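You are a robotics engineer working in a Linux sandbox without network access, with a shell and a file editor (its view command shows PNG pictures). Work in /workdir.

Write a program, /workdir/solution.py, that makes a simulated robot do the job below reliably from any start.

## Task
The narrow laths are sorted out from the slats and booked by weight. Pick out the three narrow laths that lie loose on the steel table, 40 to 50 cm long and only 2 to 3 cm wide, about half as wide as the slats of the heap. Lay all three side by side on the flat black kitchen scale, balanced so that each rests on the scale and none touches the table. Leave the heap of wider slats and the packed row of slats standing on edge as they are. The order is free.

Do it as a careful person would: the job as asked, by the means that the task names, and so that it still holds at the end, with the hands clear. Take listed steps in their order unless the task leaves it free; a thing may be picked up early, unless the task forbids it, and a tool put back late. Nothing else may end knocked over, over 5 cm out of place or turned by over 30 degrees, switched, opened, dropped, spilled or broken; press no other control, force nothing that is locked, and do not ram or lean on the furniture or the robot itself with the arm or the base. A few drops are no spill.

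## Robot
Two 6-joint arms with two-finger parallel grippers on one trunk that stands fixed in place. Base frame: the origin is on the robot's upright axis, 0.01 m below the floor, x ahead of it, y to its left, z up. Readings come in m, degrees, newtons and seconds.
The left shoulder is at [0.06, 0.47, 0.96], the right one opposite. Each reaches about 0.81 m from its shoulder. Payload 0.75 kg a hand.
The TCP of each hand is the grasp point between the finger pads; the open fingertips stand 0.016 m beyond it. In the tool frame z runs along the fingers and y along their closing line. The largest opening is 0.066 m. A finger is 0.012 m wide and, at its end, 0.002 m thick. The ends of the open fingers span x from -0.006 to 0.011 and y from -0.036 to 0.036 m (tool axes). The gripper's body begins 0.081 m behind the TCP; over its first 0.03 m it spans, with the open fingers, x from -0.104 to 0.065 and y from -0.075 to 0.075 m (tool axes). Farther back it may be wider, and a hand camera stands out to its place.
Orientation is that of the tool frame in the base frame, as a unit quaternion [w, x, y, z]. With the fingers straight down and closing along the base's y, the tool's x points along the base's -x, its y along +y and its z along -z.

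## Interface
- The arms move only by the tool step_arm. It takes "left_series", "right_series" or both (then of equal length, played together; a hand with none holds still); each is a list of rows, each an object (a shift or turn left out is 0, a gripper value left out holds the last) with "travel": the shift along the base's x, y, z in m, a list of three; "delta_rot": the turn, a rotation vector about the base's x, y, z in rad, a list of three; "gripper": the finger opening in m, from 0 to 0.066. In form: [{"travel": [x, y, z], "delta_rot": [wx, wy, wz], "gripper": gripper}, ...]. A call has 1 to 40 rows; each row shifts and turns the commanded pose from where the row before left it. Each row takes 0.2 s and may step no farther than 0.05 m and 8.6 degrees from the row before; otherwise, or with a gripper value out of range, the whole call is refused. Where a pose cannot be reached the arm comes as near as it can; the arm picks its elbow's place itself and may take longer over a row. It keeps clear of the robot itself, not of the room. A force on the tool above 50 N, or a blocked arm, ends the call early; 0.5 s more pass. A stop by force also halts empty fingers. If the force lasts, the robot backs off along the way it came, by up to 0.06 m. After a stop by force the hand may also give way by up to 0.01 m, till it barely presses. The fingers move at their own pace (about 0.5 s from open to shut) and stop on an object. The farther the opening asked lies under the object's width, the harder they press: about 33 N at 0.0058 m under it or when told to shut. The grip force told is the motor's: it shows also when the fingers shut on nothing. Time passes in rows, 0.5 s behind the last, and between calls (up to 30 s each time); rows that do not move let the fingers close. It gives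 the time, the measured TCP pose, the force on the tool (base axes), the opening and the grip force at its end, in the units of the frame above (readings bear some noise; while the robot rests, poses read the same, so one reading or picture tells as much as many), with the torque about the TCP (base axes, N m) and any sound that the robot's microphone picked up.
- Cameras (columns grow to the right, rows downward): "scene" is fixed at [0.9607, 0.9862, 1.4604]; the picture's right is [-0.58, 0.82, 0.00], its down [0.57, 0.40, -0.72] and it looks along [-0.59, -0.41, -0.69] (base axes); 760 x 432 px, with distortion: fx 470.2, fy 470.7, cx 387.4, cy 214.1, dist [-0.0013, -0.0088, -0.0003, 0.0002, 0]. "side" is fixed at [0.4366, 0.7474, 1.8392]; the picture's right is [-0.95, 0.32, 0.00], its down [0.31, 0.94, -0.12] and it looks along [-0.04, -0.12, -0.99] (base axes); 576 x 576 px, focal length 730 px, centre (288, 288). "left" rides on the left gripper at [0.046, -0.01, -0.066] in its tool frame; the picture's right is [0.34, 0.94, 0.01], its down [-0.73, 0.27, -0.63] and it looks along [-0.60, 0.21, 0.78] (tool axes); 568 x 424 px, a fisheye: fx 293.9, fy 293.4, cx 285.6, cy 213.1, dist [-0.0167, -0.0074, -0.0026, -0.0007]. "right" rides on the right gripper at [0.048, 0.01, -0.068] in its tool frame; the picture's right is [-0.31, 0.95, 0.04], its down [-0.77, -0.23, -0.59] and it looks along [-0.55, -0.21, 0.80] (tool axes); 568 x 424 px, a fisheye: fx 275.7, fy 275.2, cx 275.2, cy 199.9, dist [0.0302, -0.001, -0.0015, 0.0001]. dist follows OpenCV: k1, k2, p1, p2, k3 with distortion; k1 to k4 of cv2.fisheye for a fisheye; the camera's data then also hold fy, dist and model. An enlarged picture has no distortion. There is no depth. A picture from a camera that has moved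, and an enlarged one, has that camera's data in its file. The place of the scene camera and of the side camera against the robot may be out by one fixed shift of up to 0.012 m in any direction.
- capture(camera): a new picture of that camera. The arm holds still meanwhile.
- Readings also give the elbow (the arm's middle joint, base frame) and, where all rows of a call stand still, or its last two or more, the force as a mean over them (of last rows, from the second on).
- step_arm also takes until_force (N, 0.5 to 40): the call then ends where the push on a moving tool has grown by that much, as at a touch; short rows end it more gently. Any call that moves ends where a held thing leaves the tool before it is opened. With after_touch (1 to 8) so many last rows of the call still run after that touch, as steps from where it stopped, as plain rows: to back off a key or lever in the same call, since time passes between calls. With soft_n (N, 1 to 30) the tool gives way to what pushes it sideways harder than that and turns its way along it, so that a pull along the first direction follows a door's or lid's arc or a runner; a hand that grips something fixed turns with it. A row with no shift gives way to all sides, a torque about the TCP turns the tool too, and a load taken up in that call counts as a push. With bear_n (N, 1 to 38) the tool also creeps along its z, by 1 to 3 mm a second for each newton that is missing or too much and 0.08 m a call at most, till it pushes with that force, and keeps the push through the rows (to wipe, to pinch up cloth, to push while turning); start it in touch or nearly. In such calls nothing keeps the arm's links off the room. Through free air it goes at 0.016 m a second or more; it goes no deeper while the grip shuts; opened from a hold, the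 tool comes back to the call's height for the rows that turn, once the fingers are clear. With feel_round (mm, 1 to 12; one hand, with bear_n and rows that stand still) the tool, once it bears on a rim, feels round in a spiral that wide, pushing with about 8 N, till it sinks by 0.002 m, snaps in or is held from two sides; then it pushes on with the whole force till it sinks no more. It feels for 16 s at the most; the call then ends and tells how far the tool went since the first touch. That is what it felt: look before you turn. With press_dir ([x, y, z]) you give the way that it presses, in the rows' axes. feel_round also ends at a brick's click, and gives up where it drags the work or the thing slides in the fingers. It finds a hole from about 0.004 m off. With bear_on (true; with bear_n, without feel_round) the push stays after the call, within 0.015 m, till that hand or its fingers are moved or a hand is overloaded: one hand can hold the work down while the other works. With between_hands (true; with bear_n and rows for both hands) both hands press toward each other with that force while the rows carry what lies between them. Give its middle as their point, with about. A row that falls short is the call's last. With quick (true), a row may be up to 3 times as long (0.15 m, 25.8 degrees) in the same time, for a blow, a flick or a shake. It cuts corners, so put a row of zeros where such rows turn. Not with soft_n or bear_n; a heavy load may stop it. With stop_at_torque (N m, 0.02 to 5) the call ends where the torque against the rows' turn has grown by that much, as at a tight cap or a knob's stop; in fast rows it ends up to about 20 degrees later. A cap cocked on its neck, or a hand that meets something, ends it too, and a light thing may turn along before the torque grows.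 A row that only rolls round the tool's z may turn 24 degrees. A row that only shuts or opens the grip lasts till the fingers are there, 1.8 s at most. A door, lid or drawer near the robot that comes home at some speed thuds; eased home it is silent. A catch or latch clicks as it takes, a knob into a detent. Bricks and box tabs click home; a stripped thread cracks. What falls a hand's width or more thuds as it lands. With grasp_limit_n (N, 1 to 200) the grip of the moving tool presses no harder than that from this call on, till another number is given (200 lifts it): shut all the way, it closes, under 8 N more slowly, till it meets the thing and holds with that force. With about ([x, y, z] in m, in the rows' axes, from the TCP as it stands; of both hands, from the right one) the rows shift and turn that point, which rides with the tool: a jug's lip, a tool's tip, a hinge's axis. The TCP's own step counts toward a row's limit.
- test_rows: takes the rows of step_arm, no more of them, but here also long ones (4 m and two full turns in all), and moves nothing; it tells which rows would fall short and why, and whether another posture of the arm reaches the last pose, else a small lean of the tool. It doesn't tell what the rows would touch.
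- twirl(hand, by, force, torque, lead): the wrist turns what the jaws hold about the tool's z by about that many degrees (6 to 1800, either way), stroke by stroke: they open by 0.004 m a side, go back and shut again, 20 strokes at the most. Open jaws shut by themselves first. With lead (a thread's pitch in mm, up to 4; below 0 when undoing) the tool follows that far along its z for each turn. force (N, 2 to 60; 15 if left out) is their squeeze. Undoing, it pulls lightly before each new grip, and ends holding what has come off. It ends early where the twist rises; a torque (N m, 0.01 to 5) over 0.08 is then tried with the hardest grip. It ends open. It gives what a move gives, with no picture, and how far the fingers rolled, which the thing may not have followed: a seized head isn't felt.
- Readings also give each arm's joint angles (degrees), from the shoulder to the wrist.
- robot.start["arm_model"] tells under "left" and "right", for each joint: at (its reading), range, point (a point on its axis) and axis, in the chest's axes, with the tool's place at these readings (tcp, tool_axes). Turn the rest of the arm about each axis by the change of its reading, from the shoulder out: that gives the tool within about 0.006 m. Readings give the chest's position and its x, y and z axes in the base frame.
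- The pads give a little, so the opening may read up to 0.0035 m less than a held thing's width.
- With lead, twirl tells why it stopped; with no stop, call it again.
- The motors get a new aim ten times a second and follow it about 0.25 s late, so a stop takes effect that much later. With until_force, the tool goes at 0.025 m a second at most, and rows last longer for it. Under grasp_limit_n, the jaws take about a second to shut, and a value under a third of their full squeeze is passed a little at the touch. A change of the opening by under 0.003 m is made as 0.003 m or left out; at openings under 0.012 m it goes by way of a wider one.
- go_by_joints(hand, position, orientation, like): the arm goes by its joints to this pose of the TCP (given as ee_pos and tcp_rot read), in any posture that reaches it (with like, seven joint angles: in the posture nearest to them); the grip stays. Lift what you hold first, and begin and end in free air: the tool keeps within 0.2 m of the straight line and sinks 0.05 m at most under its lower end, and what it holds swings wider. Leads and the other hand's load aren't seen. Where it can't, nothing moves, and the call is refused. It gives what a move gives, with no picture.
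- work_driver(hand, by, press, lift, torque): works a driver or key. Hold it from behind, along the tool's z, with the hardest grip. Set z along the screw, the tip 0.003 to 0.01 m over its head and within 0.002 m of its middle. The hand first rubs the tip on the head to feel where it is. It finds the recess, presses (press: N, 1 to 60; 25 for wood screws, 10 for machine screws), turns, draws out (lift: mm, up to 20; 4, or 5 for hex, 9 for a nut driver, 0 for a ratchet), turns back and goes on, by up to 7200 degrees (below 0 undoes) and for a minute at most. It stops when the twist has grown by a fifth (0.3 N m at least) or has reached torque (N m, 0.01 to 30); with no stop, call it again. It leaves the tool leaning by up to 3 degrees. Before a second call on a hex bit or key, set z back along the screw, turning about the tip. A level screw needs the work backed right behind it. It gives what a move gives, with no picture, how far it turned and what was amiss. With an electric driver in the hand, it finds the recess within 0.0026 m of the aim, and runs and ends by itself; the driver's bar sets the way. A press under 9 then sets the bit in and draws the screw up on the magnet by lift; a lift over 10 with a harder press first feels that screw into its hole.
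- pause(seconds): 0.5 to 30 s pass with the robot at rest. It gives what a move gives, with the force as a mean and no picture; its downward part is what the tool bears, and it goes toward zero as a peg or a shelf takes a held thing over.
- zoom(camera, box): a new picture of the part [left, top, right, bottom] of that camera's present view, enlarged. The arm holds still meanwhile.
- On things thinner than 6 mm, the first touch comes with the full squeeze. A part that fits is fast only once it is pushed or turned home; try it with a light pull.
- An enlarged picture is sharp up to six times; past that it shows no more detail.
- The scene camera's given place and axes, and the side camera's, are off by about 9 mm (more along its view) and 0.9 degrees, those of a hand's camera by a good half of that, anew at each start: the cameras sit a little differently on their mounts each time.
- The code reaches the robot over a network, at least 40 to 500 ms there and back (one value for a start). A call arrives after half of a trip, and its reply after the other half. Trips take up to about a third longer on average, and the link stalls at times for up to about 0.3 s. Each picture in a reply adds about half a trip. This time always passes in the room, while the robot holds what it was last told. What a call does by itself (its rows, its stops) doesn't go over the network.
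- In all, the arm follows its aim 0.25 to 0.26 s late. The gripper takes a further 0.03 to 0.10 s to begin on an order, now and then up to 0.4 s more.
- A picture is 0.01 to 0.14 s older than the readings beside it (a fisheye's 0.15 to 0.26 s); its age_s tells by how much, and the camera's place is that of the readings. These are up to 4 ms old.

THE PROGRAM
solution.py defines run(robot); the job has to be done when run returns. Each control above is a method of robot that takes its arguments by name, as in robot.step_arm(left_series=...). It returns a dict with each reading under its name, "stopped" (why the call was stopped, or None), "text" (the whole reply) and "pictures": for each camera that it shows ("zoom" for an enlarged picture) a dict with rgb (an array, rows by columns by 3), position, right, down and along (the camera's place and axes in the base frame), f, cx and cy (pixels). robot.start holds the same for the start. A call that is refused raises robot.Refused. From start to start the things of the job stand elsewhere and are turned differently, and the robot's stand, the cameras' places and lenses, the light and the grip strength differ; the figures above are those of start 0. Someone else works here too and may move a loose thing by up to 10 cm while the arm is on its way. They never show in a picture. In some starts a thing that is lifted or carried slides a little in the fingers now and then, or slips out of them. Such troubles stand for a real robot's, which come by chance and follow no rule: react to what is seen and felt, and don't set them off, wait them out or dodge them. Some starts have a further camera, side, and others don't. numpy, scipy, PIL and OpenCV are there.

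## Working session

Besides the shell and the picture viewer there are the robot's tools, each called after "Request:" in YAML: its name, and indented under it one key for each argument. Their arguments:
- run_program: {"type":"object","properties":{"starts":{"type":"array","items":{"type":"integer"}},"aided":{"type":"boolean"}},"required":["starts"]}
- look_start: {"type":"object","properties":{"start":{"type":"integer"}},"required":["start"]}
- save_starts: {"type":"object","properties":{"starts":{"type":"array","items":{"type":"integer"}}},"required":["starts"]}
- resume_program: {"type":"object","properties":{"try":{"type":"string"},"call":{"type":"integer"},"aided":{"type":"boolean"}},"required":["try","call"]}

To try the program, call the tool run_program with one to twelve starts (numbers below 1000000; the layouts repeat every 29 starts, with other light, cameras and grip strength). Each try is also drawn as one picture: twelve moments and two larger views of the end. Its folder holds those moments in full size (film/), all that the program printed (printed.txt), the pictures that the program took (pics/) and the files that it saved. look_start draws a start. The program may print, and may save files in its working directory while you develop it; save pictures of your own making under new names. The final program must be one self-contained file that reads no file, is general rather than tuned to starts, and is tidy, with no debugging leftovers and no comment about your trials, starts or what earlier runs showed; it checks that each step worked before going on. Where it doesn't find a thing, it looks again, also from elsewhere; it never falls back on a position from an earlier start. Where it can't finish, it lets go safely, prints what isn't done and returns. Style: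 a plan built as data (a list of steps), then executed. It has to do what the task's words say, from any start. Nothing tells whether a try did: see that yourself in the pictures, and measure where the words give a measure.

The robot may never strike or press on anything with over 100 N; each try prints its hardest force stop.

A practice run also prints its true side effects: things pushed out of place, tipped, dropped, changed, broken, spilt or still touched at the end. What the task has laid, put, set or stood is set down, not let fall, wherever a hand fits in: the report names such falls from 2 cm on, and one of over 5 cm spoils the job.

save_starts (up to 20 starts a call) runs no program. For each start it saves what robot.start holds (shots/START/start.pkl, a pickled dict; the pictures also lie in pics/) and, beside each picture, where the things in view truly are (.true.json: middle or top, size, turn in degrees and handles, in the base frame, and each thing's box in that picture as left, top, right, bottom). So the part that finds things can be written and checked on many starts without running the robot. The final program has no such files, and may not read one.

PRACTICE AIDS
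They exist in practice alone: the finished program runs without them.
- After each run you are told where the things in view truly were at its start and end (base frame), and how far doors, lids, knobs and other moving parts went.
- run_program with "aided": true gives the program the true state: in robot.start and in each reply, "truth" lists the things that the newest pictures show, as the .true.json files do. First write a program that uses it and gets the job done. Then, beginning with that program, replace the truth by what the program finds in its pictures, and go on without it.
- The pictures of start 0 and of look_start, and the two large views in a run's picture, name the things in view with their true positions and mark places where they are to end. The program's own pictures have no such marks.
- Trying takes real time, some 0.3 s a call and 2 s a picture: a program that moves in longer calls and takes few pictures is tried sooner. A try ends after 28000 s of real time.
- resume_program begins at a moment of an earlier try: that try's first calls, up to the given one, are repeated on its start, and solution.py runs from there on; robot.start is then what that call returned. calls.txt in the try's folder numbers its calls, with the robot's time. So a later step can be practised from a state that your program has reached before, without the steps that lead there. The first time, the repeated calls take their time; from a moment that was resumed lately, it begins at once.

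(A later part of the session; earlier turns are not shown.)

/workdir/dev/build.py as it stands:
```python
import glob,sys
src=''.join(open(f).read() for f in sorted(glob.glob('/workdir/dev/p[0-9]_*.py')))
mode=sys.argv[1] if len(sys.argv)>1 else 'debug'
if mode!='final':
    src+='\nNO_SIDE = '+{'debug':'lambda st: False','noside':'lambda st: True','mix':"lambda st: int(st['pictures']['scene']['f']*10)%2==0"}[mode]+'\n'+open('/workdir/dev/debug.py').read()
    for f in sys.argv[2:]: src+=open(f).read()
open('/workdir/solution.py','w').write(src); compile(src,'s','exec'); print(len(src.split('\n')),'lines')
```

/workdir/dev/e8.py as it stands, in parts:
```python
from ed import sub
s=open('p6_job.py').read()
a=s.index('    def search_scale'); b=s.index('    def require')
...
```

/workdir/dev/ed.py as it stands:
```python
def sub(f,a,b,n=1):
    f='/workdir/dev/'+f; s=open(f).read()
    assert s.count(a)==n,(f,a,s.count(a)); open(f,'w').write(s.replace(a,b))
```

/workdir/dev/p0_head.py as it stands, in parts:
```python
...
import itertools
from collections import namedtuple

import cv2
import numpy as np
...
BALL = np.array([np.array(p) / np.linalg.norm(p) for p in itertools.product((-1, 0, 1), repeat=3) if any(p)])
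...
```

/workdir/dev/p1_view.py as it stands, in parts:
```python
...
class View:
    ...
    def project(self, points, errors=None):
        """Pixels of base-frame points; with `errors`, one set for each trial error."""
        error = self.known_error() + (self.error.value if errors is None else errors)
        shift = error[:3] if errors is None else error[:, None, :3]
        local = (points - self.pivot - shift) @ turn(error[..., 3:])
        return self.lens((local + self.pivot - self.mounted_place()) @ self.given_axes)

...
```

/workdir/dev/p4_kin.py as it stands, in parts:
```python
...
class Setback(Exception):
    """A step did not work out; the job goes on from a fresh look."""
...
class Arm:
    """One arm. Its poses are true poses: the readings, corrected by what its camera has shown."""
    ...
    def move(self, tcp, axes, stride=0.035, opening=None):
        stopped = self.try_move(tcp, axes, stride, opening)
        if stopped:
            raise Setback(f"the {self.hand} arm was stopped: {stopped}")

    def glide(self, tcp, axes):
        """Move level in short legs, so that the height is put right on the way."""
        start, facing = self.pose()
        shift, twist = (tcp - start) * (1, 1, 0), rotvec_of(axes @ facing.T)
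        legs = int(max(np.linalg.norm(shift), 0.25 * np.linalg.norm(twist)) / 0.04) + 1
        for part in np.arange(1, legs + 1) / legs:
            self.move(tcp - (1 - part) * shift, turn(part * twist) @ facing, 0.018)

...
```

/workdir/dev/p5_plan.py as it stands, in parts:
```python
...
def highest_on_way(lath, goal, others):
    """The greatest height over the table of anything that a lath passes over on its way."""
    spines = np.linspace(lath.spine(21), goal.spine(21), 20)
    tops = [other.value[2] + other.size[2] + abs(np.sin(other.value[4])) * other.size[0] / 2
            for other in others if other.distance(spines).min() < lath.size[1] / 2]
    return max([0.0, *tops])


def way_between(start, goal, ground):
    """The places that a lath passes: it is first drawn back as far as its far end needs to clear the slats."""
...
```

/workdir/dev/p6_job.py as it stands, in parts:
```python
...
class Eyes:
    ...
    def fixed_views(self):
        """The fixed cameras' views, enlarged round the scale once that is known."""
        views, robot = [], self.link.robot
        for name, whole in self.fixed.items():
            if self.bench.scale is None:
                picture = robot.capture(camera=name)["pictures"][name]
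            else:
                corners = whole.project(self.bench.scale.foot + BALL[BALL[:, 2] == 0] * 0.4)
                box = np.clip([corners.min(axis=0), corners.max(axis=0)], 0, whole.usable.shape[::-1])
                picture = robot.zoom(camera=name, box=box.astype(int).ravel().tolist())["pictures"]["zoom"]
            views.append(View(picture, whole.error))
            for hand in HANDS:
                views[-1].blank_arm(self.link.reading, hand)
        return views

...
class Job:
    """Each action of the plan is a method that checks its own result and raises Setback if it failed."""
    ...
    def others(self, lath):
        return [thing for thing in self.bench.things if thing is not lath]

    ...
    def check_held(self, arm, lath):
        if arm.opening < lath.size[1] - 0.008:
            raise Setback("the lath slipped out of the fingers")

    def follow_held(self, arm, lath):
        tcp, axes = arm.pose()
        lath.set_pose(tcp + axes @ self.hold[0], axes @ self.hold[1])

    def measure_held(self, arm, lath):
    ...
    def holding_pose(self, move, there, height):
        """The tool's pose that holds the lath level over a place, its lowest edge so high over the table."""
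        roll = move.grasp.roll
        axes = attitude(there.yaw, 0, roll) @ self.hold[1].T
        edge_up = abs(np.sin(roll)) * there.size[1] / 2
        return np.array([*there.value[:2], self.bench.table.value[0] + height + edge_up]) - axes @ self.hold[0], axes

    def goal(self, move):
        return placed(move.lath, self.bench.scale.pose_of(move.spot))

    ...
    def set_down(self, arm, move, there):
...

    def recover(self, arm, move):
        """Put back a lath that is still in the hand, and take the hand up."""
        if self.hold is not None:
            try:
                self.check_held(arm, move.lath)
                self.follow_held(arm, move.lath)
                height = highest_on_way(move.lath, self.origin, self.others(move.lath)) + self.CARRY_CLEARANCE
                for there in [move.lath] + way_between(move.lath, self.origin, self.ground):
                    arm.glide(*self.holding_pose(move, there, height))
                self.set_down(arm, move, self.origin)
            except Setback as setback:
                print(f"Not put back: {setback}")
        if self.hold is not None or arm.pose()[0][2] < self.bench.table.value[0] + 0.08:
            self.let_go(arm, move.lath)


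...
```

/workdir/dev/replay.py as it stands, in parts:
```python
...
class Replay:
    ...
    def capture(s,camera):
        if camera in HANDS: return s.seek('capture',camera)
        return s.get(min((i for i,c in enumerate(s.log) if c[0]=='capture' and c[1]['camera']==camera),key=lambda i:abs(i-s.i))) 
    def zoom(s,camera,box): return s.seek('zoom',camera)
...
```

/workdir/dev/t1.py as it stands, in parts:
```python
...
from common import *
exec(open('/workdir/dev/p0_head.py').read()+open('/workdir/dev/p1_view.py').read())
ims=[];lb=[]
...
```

```bash
cd /workdir/dev; cat > /tmp/ed1.py <<'EOF'
import sys; sys.path.insert(0,'/workdir/dev')
from ed import sub
sub('p0_head.py', "from collections import namedtuple\n", "from collections import namedtuple\nfrom contextlib import suppress\n")
sub('p6_job.py', """            if self.bench.scale is None:
                picture = robot.capture(camera=name)["pictures"][name]
            else:
                corners = whole.project(self.bench.scale.foot + BALL[BALL[:, 2] == 0] * 0.4)
                box = np.clip([corners.min(axis=0), corners.max(axis=0)], 0, whole.usable.shape[::-1])
                picture = robot.zoom(camera=name, box=box.astype(int).ravel().tolist())["pictures"]["zoom"]
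""", """            box = np.zeros((2, 2))
            if self.bench.scale is not None:
                corners = whole.project(self.bench.scale.foot + BALL[BALL[:, 2] == 0] * 0.4)
                box = np.clip([corners.min(axis=0), corners.max(axis=0)], 0, whole.usable.shape[::-1])
            if np.min(box[1] - box[0]) < 50:
                picture = robot.capture(camera=name)["pictures"][name]
            else:
                picture = robot.zoom(camera=name, box=box.astype(int).ravel().tolist())["pictures"]["zoom"]
""")
sub('p6_job.py', """    def recover(self, arm, move):
        \"\"\"Put back a lath that is still in the hand, and take the hand up.\"\"\"
        if self.hold is not None:
            try:
                self.check_held(arm, move.lath)
                self.follow_held(arm, move.lath)
                height = highest_on_way(move.lath, self.origin, self.others(move.lath)) + self.CARRY_CLEARANCE
                for there in [move.lath] + way_between(move.lath, self.origin, self.ground):
                    arm.glide(*self.holding_pose(move, there, height))
                self.set_down(arm, move, self.origin)
            except Setback as setback:
""", """    def put_back(self, arm, move):
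        lath = move.lath
        self.check_held(arm, lath)
        with suppress(Setback):
            self.measure_held(arm, lath)
        self.follow_held(arm, lath)
        height = highest_on_way(lath, self.origin, self.others(lath)) + self.CARRY_CLEARANCE
        for there in [lath] + way_between(lath, self.origin, self.ground):
            arm.glide(*self.holding_pose(move, there, height))
        self.set_down(arm, move, self.origin)

    def recover(self, arm, move):
        \"\"\"Put back a lath that is still in the hand, and take the hand up.\"\"\"
        if self.hold is not None:
            try:
                self.put_back(arm, move)
            except Setback as setback:
""")
EOF
python /tmp/ed1.py; cat p2_fit.py
```

```text
# ---------------------------------------------------------------- models of the things

WOOD_EDGE, WOOD_CREASE, SCALE_EDGE, DISPLAY_EDGE, FINGER_EDGE = range(5)
SILHOUETTES = (WOOD_EDGE, SCALE_EDGE, FINGER_EDGE)


def burnt_out(tones):
    return (tones[..., 1] > 5.5) & (np.abs(tones[..., 0]) < 0.02)


def woodiness(tones):
    """Wood is warm, or so light that it has lost its colour; steel stays bluish."""
    warmth, lightness = tones[..., 0], tones[..., 1]
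    return np.clip(np.maximum(warmth / 0.06, np.minimum((lightness - 5.2) / 0.2, 1.4 + warmth / 0.02)), 0, 1)


def edge_strength(kinds, inside, outside):
    """How well the tones on the two sides of an edge suit its kind; about 1 for a clear edge."""
    warmer, lighter = inside[..., 0] - outside[..., 0], inside[..., 1] - outside[..., 1]

    def of_kind(kind):
        if kind == FINGER_EDGE:
            return np.clip(-lighter / 0.7, 0, 1.3)
        if kind in (SCALE_EDGE, DISPLAY_EDGE):
            neutral = np.clip((0.2 - inside[..., 0]) / 0.08, 0, 1)
            if kind == DISPLAY_EDGE:
                return neutral * np.clip(lighter / 0.7, 0, 1.3)
            return neutral * (np.clip(warmer / 0.14, -0.1, 0.7) + np.clip(-lighter / 0.7, 0, 1))
        wooden = woodiness(inside)
        if kind == WOOD_EDGE:
            return wooden * (np.clip(warmer / 0.16, -0.15, 1.3) + np.clip(lighter / 0.7, 0, 0.7))
        return wooden * np.clip(outside[..., 0] / 0.08, 0, 1) * np.clip(np.maximum(lighter, -lighter / 2) / 0.3, 0, 1.3)

    return sum((kinds == kind) * of_kind(kind) for kind in np.unique(kinds))


class Outline:
    """Samples on the edges that a view should show of one thing."""
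    SPACING = 0.003

    def __init__(self, view, thing, points, tangents, away, kinds):
        self.view, self.thing = view, thing
        rays = points - view.place()
        outward = np.cross(tangents, rays)
        outward *= (np.sign(np.sum(outward * away, axis=1)) / np.linalg.norm(outward, axis=1))[:, None]
        self.points, self.tangents, self.outward, self.kinds = points, tangents, outward, kinds
        self.pixel_size = np.linalg.norm(rays, axis=1) / view.picture["f"]

    def keep(self, chosen):
        for name in ("points", "tangents", "outward", "kinds", "pixel_size"):
            setattr(self, name, getattr(self, name)[chosen])
        return self

    def worth(self):
        """What each sample counts for: those that lie under seven pixels apart count as one."""
        ahead = self.view.project(self.points + self.SPACING * self.tangents)
        return np.minimum(np.linalg.norm(ahead - self.view.project(self.points), axis=1) / 7, 1)

    def thin_out(self):
        return self.keep(np.diff(np.floor(np.cumsum(self.worth()) + 0.5), prepend=0) > 0)

    def search(self, reach):
        """Find the pictured edge near each sample, up to `reach` pixels or millimetres off."""
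        view = self.view
        pixels = view.project(self.points)
        along = view.project(self.points + 1e-4 * self.tangents) - pixels
        along /= np.linalg.norm(along, axis=1, keepdims=True) + 1e-12
        normals = along[:, ::-1] * (1, -1)
        normals *= np.sign(np.sum(normals * (view.project(self.points + 1e-4 * self.outward) - pixels), axis=1))[:, None]
        self.gradients = np.stack([np.sum(normals * (view.project(self.points + step) - pixels), axis=1) / 1e-4
                                   for step in 1e-4 * np.eye(3)], axis=1)
        reaches = reach * np.clip(0.0007 / self.pixel_size, 1, 2.5)
        span = int(reaches.max()) + 4
        offsets = np.arange(-span, span + 1.0)
        strips = (pixels[:, None, None] + offsets[None, :, None, None] * normals[:, None, None]
                  + np.array([-2, 0, 2])[None, None, :, None] * along[:, None, None])
        tones, rgb = sample(view.tones, strips).mean(axis=2), sample(view.rgb, strips).mean(axis=2)
        usable = sample(view.usable, strips[:, :, 1]) > 0.99
        strength = edge_strength(self.kinds[:, None], tones[:, :-4], tones[:, 4:]) * usable[:, :-4] * usable[:, 4:]
        offsets = offsets[2:-2]
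        change = rgb[:, 3:-1] - rgb[:, 1:-3]
        change = np.hypot(change.mean(axis=2), 1.5 * (change[..., 0] - change[..., 2]))
        peaks = np.zeros(change.shape, bool)
        peaks[:, 1:-1] = (change[:, 1:-1] >= change[:, :-2]) & (change[:, 1:-1] > change[:, 2:])
        distance = np.abs(offsets) / reaches[:, None]
        merit = strength * peaks * (distance <= 1) * (1 - 0.5 * distance)
        best, index = np.clip(np.argmax(merit, axis=1), 1, len(offsets) - 2), np.arange(len(pixels))
        before, at, after = (change[index, best + k] for k in (-1, 0, 1))
        self.offsets = offsets[best] + np.clip((after - before) / (2 * (2 * at - before - after) + 1e-6), -0.5, 0.5)
        self.strengths = np.where(merit[index, best] > 0.15, np.minimum(strength[index, best], 1), 0)
        self.reaches = reaches
        self.telling = (self.strengths > 0.35) | ~burnt_out(tones[:, span + 3])
        return self


class Block(Estimate):
    """A box over the table: x, y and height of its underside's middle, yaw, pitch, roll, size."""

    def __init__(self, table, pose, size, sigma):
        super().__init__([*pose, *size], sigma)
        self.table = table

    @property
    def foot(self):
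        return self.value[:3] + self.table.value[0] * UP

    @property
    def yaw(self):
        return self.value[3]

    @property
    def axes(self):
        return attitude(*self.value[3:6])

    @property
    def size(self):
        return self.value[6:]

    def set_pose(self, foot, axes):
        self.value[:6] = self.mean[:6] = *(foot - self.table.value[0] * UP), *Rotation.from_matrix(axes).as_euler("ZYX")

    def at(self, local):
        """Base-frame points from coordinates in units of the size (z from 0 to 1)."""
        return self.foot + (np.asarray(local) * self.size) @ self.axes.T

    def distance(self, points):
        """How far points lie outside the footprint, seen from above; below 0 inside."""
        beyond = np.abs((points - self.foot) @ attitude(self.yaw))[..., :2] - self.size[:2] / 2
        return np.linalg.norm(np.maximum(beyond, 0), axis=-1) + np.minimum(beyond.max(axis=-1), 0)

    def spine(self, count=81):
        """Points along the middle of the underside."""
        return self.at(np.linspace((-0.5, 0, 0), (0.5, 0, 0), count))

    def crossing(self, eye, points, margin):
        """Where the ray from the eye to each point enters the box (1 is the point, inf a miss)."""
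        start = (eye - self.at((0, 0, 0.5))) @ self.axes
        rays = (points - eye) @ self.axes + 1e-12
        half = self.size / 2 + np.reshape(margin, (-1, 1))
        a, b = (-half - start) / rays, (half - start) / rays
        enter, leave = np.minimum(a, b).max(axis=1), np.maximum(a, b).min(axis=1)
        return np.where((enter < leave) & (leave > 0), enter, np.inf)

    def slopes(self, view, points, gradients):
        axes, lever = self.axes, points - self.foot
        hinges = np.array([UP, attitude(self.yaw)[:, 1], axes[:, 0]]).T
        own = np.hstack([gradients, np.cross(lever, gradients) @ hinges, (gradients @ axes) * (lever @ axes) / self.size])
        return [(self, own), (self.table, gradients[:, 2:])] + view.slopes(points, gradients)

    def sides(self, eye):
        """For each upright face: its direction, its middle, and whether the eye sees it."""
        local = (eye - self.foot) @ self.axes / self.size
        for normal in np.array([(0, 1, 0), (0, -1, 0), (1, 0, 0), (-1, 0, 0)]):
            yield np.abs(normal[[1, 0, 2]]), normal / 2, local @ normal > 0.5

    def outline_from(self, view, edges):
        parts = []
        for a, b, away, kind in edges:
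            a, b = self.at(a), self.at(b)
            points, tangents = line_samples(a, b, max(3, int(np.linalg.norm(b - a) / Outline.SPACING)))
            parts.append((points, tangents, np.tile(self.axes @ away, (len(points), 1)), np.full(len(points), kind)))
        return Outline(view, self, *map(np.concatenate, zip(*parts)))


class Lath(Block):
    EDGE_DOUBT = 0.0008
    FIRST_SIGHT = (0.02, 0.02, 0.008, 4 * DEG, 2 * DEG, 1 * DEG, 0.03, 0.005, 0.003)
    AT_REST = (0.02, 0.02, 0.001, 4 * DEG, 0.4 * DEG, 0.2 * DEG, 0.03, 0.005, 0.004)

    def outline(self, view, things):
        edges = []
        for along, middle, facing in self.sides(view.place()):
            a, b = middle - along * (0.49 if along[0] else 0.35), middle + along * (0.49 if along[0] else 0.35)
            if facing:
                edges += [(a, b, 2 * middle - UP, WOOD_EDGE), (a + UP, b + UP, 2 * middle - UP, WOOD_CREASE)]
            else:
                edges.append((a + UP, b + UP, 2 * middle + UP, WOOD_EDGE))
        outline = self.outline_from(view, edges)
        crease = outline.kinds == WOOD_CREASE
        face_width = np.abs(outline.outward @ self.axes[:, 2]) * self.size[2] / outline.pixel_size
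        clear = view.sees(outline.points) & (~crease | (face_width > 4))
        for other in things:
            if other is not self:
                crossing = other.crossing(view.place(), outline.points, 2 * outline.pixel_size)
                clear &= np.where(crease | isinstance(other, Scale), crossing > 0.97, np.isinf(crossing))
        return outline.keep(clear)


class Scale(Block):
    """Its x runs from the display to the far end. The places below are in units of its size."""
    DISPLAY = (-0.447, -0.335, -0.176, 0.176)
    BUTTON, BUTTON_RADIUS = (-0.39, -0.325, 1.0), 0.01
    PLATE_UNDERSIDE = 0.58
    EDGE_DOUBT = 0.002
    FIRST_SIGHT = (0.03, 0.03, 1e-5, 5 * DEG, 1e-5, 1e-5, 0.004, 0.003, 0.0006)

    @property
    def heading(self):
        """The yaw of its long axis, taken away from the robot."""
        return half_turn(self.yaw)

    def pose_of(self, spot):
        """x, y, height and yaw of a spot given as along, across, height and yaw on the scale."""
        return np.array([*(self.value[:3] + attitude(self.heading) @ spot[:3]), self.heading + spot[3]])

    def spot_of(self, block):
        return np.array([*((block.value[:3] - self.value[:3]) @ attitude(self.heading)), half_turn(block.yaw - self.yaw)])

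    def outline(self, view, things):
        edges = []
        for along, middle, facing in self.sides(view.place()):
            rim = middle + (self.PLATE_UNDERSIDE if facing else 1) * UP
            edges.append((rim - 0.38 * along, rim + 0.38 * along, 2 * middle + (-UP if facing else UP), SCALE_EDGE))
        x0, x1, y0, y1 = self.DISPLAY
        edges += [((x, 0.85 * y0, 1), (x, 0.85 * y1, 1), (s, 0, 0), DISPLAY_EDGE) for x, s in ((x0, -1), (x1, 1))]
        edges += [((x0 + 0.02, y, 1), (x1 - 0.02, y, 1), (0, s, 0), DISPLAY_EDGE) for y, s in ((y0, -1), (y1, 1))]
        outline = self.outline_from(view, edges)
        clear = view.sees(outline.points)
        for other in things:
            if other is not self:
                clear &= np.isinf(other.crossing(view.place(), outline.points, 3 * outline.pixel_size))
        return outline.keep(clear)


class Fingers:
    """The fingers of the hand that took the picture; they tell where its camera sits."""
    EDGE_DOUBT = 0.0008

    @staticmethod
    def outline(view, things):
        parts = []
        for side in (-1, 1):
            middle = view.on_finger(np.mean(FINGER_BLADE, axis=0), side)
            for a, b in ((TIP_NEAR, TIP_FAR), (TIP_FAR, ROOT_FAR), (TIP_BACK, ROOT_BACK)):
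                points, tangents = (part[2:-2] for part in line_samples(*view.on_finger([a, b], side), 20))
                parts.append((points, tangents, points - middle, np.full(len(points), FINGER_EDGE)))
        outline = Outline(view, Fingers, *map(np.concatenate, zip(*parts)))
        return outline.keep(view.sees(outline.points))

    @staticmethod
    def slopes(view, points, gradients):
        return [(view.arm.mount, -gradients @ view.tool()[1])]


# ---------------------------------------------------------------- fitting models to pictures

def outlines_of(views, things, chosen=None):
    found = (thing.outline(view, things).thin_out() for view in views for thing in (things if chosen is None else chosen))
    return [outline for outline in found if len(outline.points) >= 3]


def slices_of(estimates):
    ends = np.cumsum([len(estimate.value) for estimate in estimates])
    return {estimate: slice(end - len(estimate.value), end) for estimate, end in zip(estimates, ends)}


def fit(views, things, free, reaches=(6, 4, 3, 2.5), chosen=None, covariance=None):
    """Adjust the free estimates till the things' outlines lie on the pictured edges.
    Gives their covariance afterwards."""
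    columns = slices_of(free)
    if covariance is None:
        covariance = np.diag(np.concatenate([estimate.sigma for estimate in free]) ** 2)
    root, unit = np.linalg.cholesky(covariance), np.eye(len(covariance))
    information = unit
    for reach in reaches:
        rows, offsets, weights, limits = [], [], [], []
        for outline in outlines_of(views, things, chosen):
            outline.search(reach)
            block = np.zeros((len(outline.points), len(unit)))
            for estimate, slope in outline.thing.slopes(outline.view, outline.points, outline.gradients):
                if estimate in columns:
                    block[:, columns[estimate]] += slope
            rows.append(block @ root)
            offsets.append(outline.offsets)
            weights.append(outline.strengths / (1.2 ** 2 + (outline.thing.EDGE_DOUBT / outline.pixel_size) ** 2))
            limits.append(0.4 * outline.reaches)
        if not rows:
            break
        rows, offsets, weights, limits = map(np.concatenate, (rows, offsets, weights, limits))
        pull = np.linalg.solve(root, np.concatenate([estimate.mean - estimate.value for estimate in free]))
        step = np.zeros(len(unit))
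        for widening in (3, 1.5, 1, 1):
            robust = weights / (1 + ((offsets - rows @ step) / (widening * limits)) ** 2) ** 2
            information = (rows.T * robust) @ rows + unit
            step = np.linalg.solve(information, rows.T @ (robust * offsets) + pull)
        for estimate in free:
            estimate.value += (root @ step)[columns[estimate]]
    return root @ np.linalg.solve(information, root.T)


def support(views, things, chosen=None):
    """The share of the chosen things' visible outline that the pictures confirm, and its sample count."""
    hits = [outline.search(2.5).strengths[outline.telling & np.isin(outline.kinds, SILHOUETTES)] > 0.35
            for outline in outlines_of(views, things, chosen)]
    hits = np.concatenate(hits) if hits else np.zeros(0)
    return (hits.mean() if len(hits) else 0.0), len(hits)


def best_trial(score, start, sigma, count=2500):
    """Random search, narrowing round the best trials; `score` rates many trials at a given coarseness."""
    rng = np.random.default_rng(0)
    best = np.array([start])
    for spread, number, coarseness in ((1.0, count, 1.0), (0.3, count // 2, 0.8), (0.12, 500, 0.5), (0.05, 300, 0.35)):
        trials = best[rng.integers(len(best), size=number)] + spread * sigma * rng.standard_normal((number, len(sigma)))
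        trials = np.vstack([best, trials])
        merit = score(trials, coarseness) - 0.004 * np.sum(((trials - start) / sigma) ** 2, axis=1)
        best = trials[np.argsort(-merit)[:max(5, number // 80)]]
    return best[0]


def contrast_probe(outlines, limit=50):
    """A few samples of each outline: points, outward steps, kinds."""
    parts = []
    for outline in outlines:
        some = np.flatnonzero(np.isin(outline.kinds, SILHOUETTES))
        some = some[np.unique(np.linspace(0, len(some) - 1, limit).astype(int))] if len(some) else some
        depth = np.array([0.008, 0, 0.014, 0, 0.003])[outline.kinds[some]]
        parts.append((outline.points[some], outline.outward[some] * depth[:, None], outline.kinds[some]))
    return tuple(map(np.concatenate, zip(*parts)))


def contrast(view, kinds, inner, outer):
    """Mean edge strength for each trial; samples out of sight count as doubtful."""
    usable = sample(view.usable, inner) * sample(view.usable, outer)
    strength = np.minimum(edge_strength(kinds, sample(view.tones, inner), sample(view.tones, outer)), 1.2)
    return np.mean(usable * strength + 0.3 * (1 - usable), axis=1)


def register(view, things, sigma):
    """Search widely for the camera's error that lays the known things on the picture."""
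    outlines = outlines_of([view], things)
    if not outlines:
        return
    points, steps, kinds = contrast_probe(outlines)

    def score(errors, coarseness):
        return contrast(view, kinds, view.project(points - coarseness * steps, errors),
                        view.project(points + coarseness * steps, errors))

    error, share = view.error.value.copy(), support([view], things)[0]
    if len(points) and share < 0.8:
        view.error.value = best_trial(score, view.error.mean, np.array(sigma))
        fit([view], things, [view.error], covariance=np.diag(np.square(sigma)))
        if support([view], things)[0] < share + 0.1:
            view.error.value = error


def find_mount(views):
    """Measure where a hand's camera sits, from the outline of its own fingers."""
    mount = views[0].arm.mount
    probes = [contrast_probe([Fingers.outline(view, [])], 96) for view in views]

    def score(shifts, coarseness):
        total = 0
        for view, (points, steps, kinds) in zip(views, probes):
            moved = points - ((shifts - mount.value) @ view.tool()[1].T)[:, None]
            total += contrast(view, kinds, view.project(moved - coarseness * steps), view.project(moved + coarseness * steps))
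        return total / len(views)

    mount.value = best_trial(score, mount.mean, mount.sigma, 1000)
    fit(views, [Fingers], [mount], (3, 2, 1.5))



def find_slip(views, lath, pivot):
    """Search widely for how a held lath has tipped or shifted about the fingertips."""
    probes = [(outline.view, *contrast_probe([outline], 80)) for outline in outlines_of(views, [lath])]
    probes, level = [probe for probe in probes if len(probe[1]) > 10], lath.axes

    def score(slips, coarseness):
        total = np.zeros(len(slips))
        for view, points, steps, kinds in probes:
            moved = pivot + (slips[:, None, :3] + (points - pivot) @ level @ turn(-slips[:, 3:])) @ level.T
            total += contrast(view, kinds, *(view.project(moved + way * coarseness * steps) for way in (-0.5, 0.5)))
        return total

    slip = best_trial(score, np.zeros(6), np.array([1e-4, 0.001, 0.003, 1 * DEG, 5 * DEG, 0.7 * DEG]), 1500)
    lath.set_pose(pivot + level @ (slip[:3] + turn(slip[3:]) @ level.T @ (lath.foot - pivot)), level @ turn(slip[3:]))
```

```bash
cd /workdir/dev; python - <<'EOF'
from ed import sub
sub('p2_fit.py', "(3, 2, 1.5))\n\n\n\ndef find_slip", "(3, 2, 1.5))\n\n\ndef find_slip")
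EOF
python build.py final; cd ..; python -m pyflakes solution.py 2>&1 | head; python -m pycodestyle --max-line-length=150 solution.py 2>&1 | head; awk '{ if (length($0)>140) c++ } END {print c}' solution.py; grep -n "open(\|pickle\|truth" solution.py; python - <<'EOF'
import re
s=open('/workdir/solution.py').read()
print([s[:m.start()].count('\n') for m in re.finditer(r'\n\n\n\n',s)])
names=re.findall(r'def (\w+)',s)+re.findall(r'^\s*([A-Z_]{3,})\b.*=',s,re.M)
print([n for n in set(names) if len(re.findall(r'\b'+n+r'\b',s))<2])
EOF
```

```text
1710 lines
python3.13: No module named pyflakes
python3.13: No module named pycodestyle

[]
[]
```

```bash
cd /workdir/dev; cat > x_stop.py <<'EOF'

# ---- fault injection: a setback in the middle of a carry, with the lath still held
_amove = Arm.move; _carry = Job.carry
FAULT = {'left': 2, 'count': None}
def carry(self, arm, move):
    n = int(np.linalg.norm((self.goal(move).foot - move.lath.foot)[:2]) / 0.04) + 1
    FAULT['count'] = max(1, n - 1) if FAULT['left'] > 0 and move.spot[2] > 0.005 and self.idle_rounds < 2 else None
    try: _carry(self, arm, move)
    finally: FAULT['count'] = None
def amove(self, *a, **k):
    _amove(self, *a, **k)
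    if FAULT['count'] is not None:
        FAULT['count'] -= 1
        if FAULT['count'] == 0:
            FAULT['count'] = None; FAULT['left'] -= 1
            raise Setback('INJECTED stop')
Job.carry = carry; Arm.move = amove
EOF
python build.py mix x_stop.py
```

```text
1824 lines
```

Request:
run_program:
  starts: [87,70,84]
  aided: true

```text
start 87: the program ran to its end; ended at 297 s after 250 calls; force stops 0; side effects: none; picture: runs/018_start87/film.png
truly, at the start (base frame, m): narrow lath middle [0.298, 0.81, 0.801], turned 47.0 degrees; kitchen scale middle [0.445, 0.724, 0.798], turned -41.0 degrees; narrow lath middle [0.52, 0.636, 0.801], turned 49.0 degrees; narrow lath middle [0.558, 0.575, 0.798], turned 51.0 degrees; wood crumb middle [0.268, 0.619, 0.791], turned 10.0 degrees; kitchen scale tare button middle [0.43, 0.623, 0.809], slid to -0.0 (shut 0.0, open 0.002); wood splinter middle [0.281, 0.711, 0.791], turned -65.0 degrees; stacked slat middle [0.169, 0.825, 0.868], turned 51.0 degrees; stacked slat middle [0.139, 0.819, 0.869], turned 51.0 degrees
truly, at the end (base frame, m): narrow lath middle [0.393, 0.77, 0.818], turned 48.0 degrees; kitchen scale middle [0.445, 0.724, 0.798], turned -41.0 degrees; narrow lath middle [0.421, 0.732, 0.819], turned 48.0 degrees; narrow lath middle [0.418, 0.668, 0.816], turned 49.0 degrees; kitchen scale tare button middle [0.43, 0.623, 0.809], slid to -0.0 (shut 0.0, open 0.002); wood splinter middle [0.281, 0.711, 0.791], turned -65.0 degrees
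truly, parts that move: kitchen scale tare button slides from 0 (shut) to 2 (open) mm: -0 at the start, -0 to -0 on the way, -0 at the end
Setback at carry: INJECTED stop
Setback at carry: INJECTED stop
The three laths lie side by side on the scale.

start 70: the program ran to its end; ended at 356 s after 290 calls; force stops 0; side effects: none; picture: runs/018_start70/film.png
truly, at the start (base frame, m): narrow lath middle [0.568, 0.125, 0.79], turned 10.0 degrees; kitchen scale middle [0.57, -0.036, 0.788], turned -89.0 degrees; narrow lath middle [0.558, -0.164, 0.791], turned -4.0 degrees; narrow lath middle [0.53, -0.225, 0.788], turned -1.0 degrees; short wooden slat middle [0.39, 0.634, 0.906], turned 12.0 degrees; short wide slat middle [0.407, 0.581, 0.893], turned 12.0 degrees; stacked slat middle [0.47, 0.705, 0.857], turned -1.0 degrees; stacked slat middle [0.484, 0.686, 0.857], turned -1.0 degrees; stacked slat middle [0.483, 0.724, 0.857], turned -1.0 degrees; stacked slat middle [0.491, 0.666, 0.857], turned -1.0 degrees; stacked slat middle [0.481, 0.744, 0.857], turned -1.0 degrees; stacked slat middle [0.48, 0.608, 0.857], turned -1.0 degrees; stacked slat middle [0.473, 0.589, 0.857], turned -1.0 degrees; stacked slat middle [0.503, 0.647, 0.857], turned -1.0 degrees; stacked slat middle [0.5, 0.628, 0.857], turned -1.0 degrees; stacked slat middle [0.504, 0.569, 0.857], turned -1.0 degrees
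truly, at the end (base frame, m): narrow lath middle [0.549, 0.03, 0.808], turned 2.0 degrees; kitchen scale middle [0.57, -0.036, 0.788], turned -89.0 degrees; narrow lath middle [0.551, -0.012, 0.809], turned 2.0 degrees; narrow lath middle [0.521, -0.057, 0.806], turned 2.0 degrees; short wide slat middle [0.407, 0.581, 0.893], turned 12.0 degrees; short wooden slat middle [0.39, 0.634, 0.906], turned 12.0 degrees; stacked slat middle [0.479, 0.491, 0.857], turned -1.0 degrees; stacked slat middle [0.471, 0.393, 0.858], turned -1.0 degrees; stacked slat middle [0.485, 0.511, 0.857], turned -1.0 degrees; stacked slat middle [0.494, 0.451, 0.857], turned -1.0 degrees; stacked slat middle [0.483, 0.531, 0.857], turned -1.0 degrees; stacked slat middle [0.474, 0.373, 0.858], turned -1.0 degrees; stacked slat middle [0.496, 0.431, 0.858], turned -1.0 degrees; stacked slat middle [0.472, 0.353, 0.858], turned -1.0 degrees; stacked slat middle [0.462, 0.334, 0.858], turned -1.0 degrees; stacked slat middle [0.509, 0.471, 0.857], turned -1.0 degrees
truly, parts that move: kitchen scale tare button slides from 0 (shut) to 2 (open) mm: -0 at the start, -0 to -0 on the way, -0 at the end
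Setback at carry: INJECTED stop
Setback at carry: INJECTED stop
The three laths lie side by side on the scale.

start 84: the program ran to its end; ended at 370 s after 254 calls; force stops 0; side effects: none; picture: runs/018_start84/film.png
truly, at the start (base frame, m): narrow lath middle [0.585, 0.21, 0.793], turned 21.0 degrees; kitchen scale middle [0.627, 0.043, 0.792], turned -81.0 degrees; narrow lath middle [0.629, -0.078, 0.794], turned 7.0 degrees; narrow lath middle [0.605, -0.141, 0.791], turned 7.0 degrees; short wooden slat middle [0.353, 0.692, 0.91], turned 20.0 degrees; short wide slat middle [0.377, 0.642, 0.897], turned 20.0 degrees; stacked slat middle [0.423, 0.774, 0.861], turned 7.0 degrees; stacked slat middle [0.439, 0.756, 0.861], turned 7.0 degrees; stacked slat middle [0.448, 0.738, 0.861], turned 7.0 degrees; stacked slat middle [0.445, 0.679, 0.861], turned 7.0 degrees; stacked slat middle [0.433, 0.794, 0.861], turned 7.0 degrees; stacked slat middle [0.441, 0.659, 0.861], turned 7.0 degrees; stacked slat middle [0.463, 0.72, 0.861], turned 7.0 degrees; stacked slat middle [0.429, 0.814, 0.861], turned 7.0 degrees; stacked slat middle [0.463, 0.701, 0.861], turned 7.0 degrees; stacked slat middle [0.474, 0.643, 0.861], turned 7.0 degrees
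truly, at the end (base frame, m): narrow lath middle [0.605, 0.109, 0.811], turned 10.0 degrees; kitchen scale middle [0.627, 0.043, 0.792], turned -81.0 degrees; narrow lath middle [0.564, 0.059, 0.812], turned 9.0 degrees; narrow lath middle [0.57, 0.015, 0.809], turned 9.0 degrees; short wide slat middle [0.377, 0.642, 0.897], turned 20.0 degrees; stacked slat middle [0.465, 0.464, 0.861], turned 7.0 degrees; short wooden slat middle [0.353, 0.692, 0.91], turned 20.0 degrees; stacked slat middle [0.47, 0.445, 0.862], turned 7.0 degrees; stacked slat middle [0.463, 0.404, 0.861], turned 7.0 degrees; stacked slat middle [0.471, 0.425, 0.861], turned 7.0 degrees; stacked slat middle [0.46, 0.563, 0.861], turned 7.0 degrees; stacked slat middle [0.484, 0.506, 0.861], turned 7.0 degrees; stacked slat middle [0.456, 0.364, 0.861], turned 7.0 degrees; stacked slat middle [0.479, 0.525, 0.861], turned 7.0 degrees; stacked slat middle [0.481, 0.387, 0.861], turned 7.0 degrees; stacked slat middle [0.499, 0.487, 0.86], turned 7.0 degrees
truly, parts that move: kitchen scale tare button slides from 0 (shut) to 2 (open) mm: -0 at the start, -0 to -0 on the way, -0 at the end
NO SIDE
Setback at carry: INJECTED stop
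Setback at carry: INJECTED stop
The three laths lie side by side on the scale.
```

```bash
cd /workdir/dev; python build.py final; mkdir -p bak5; cp p*.py bak5/; md5sum ../solution.py
```

```text
1710 lines
6e6282bc8175c0d6f7e0bd2d5b69293a  ../solution.py
```

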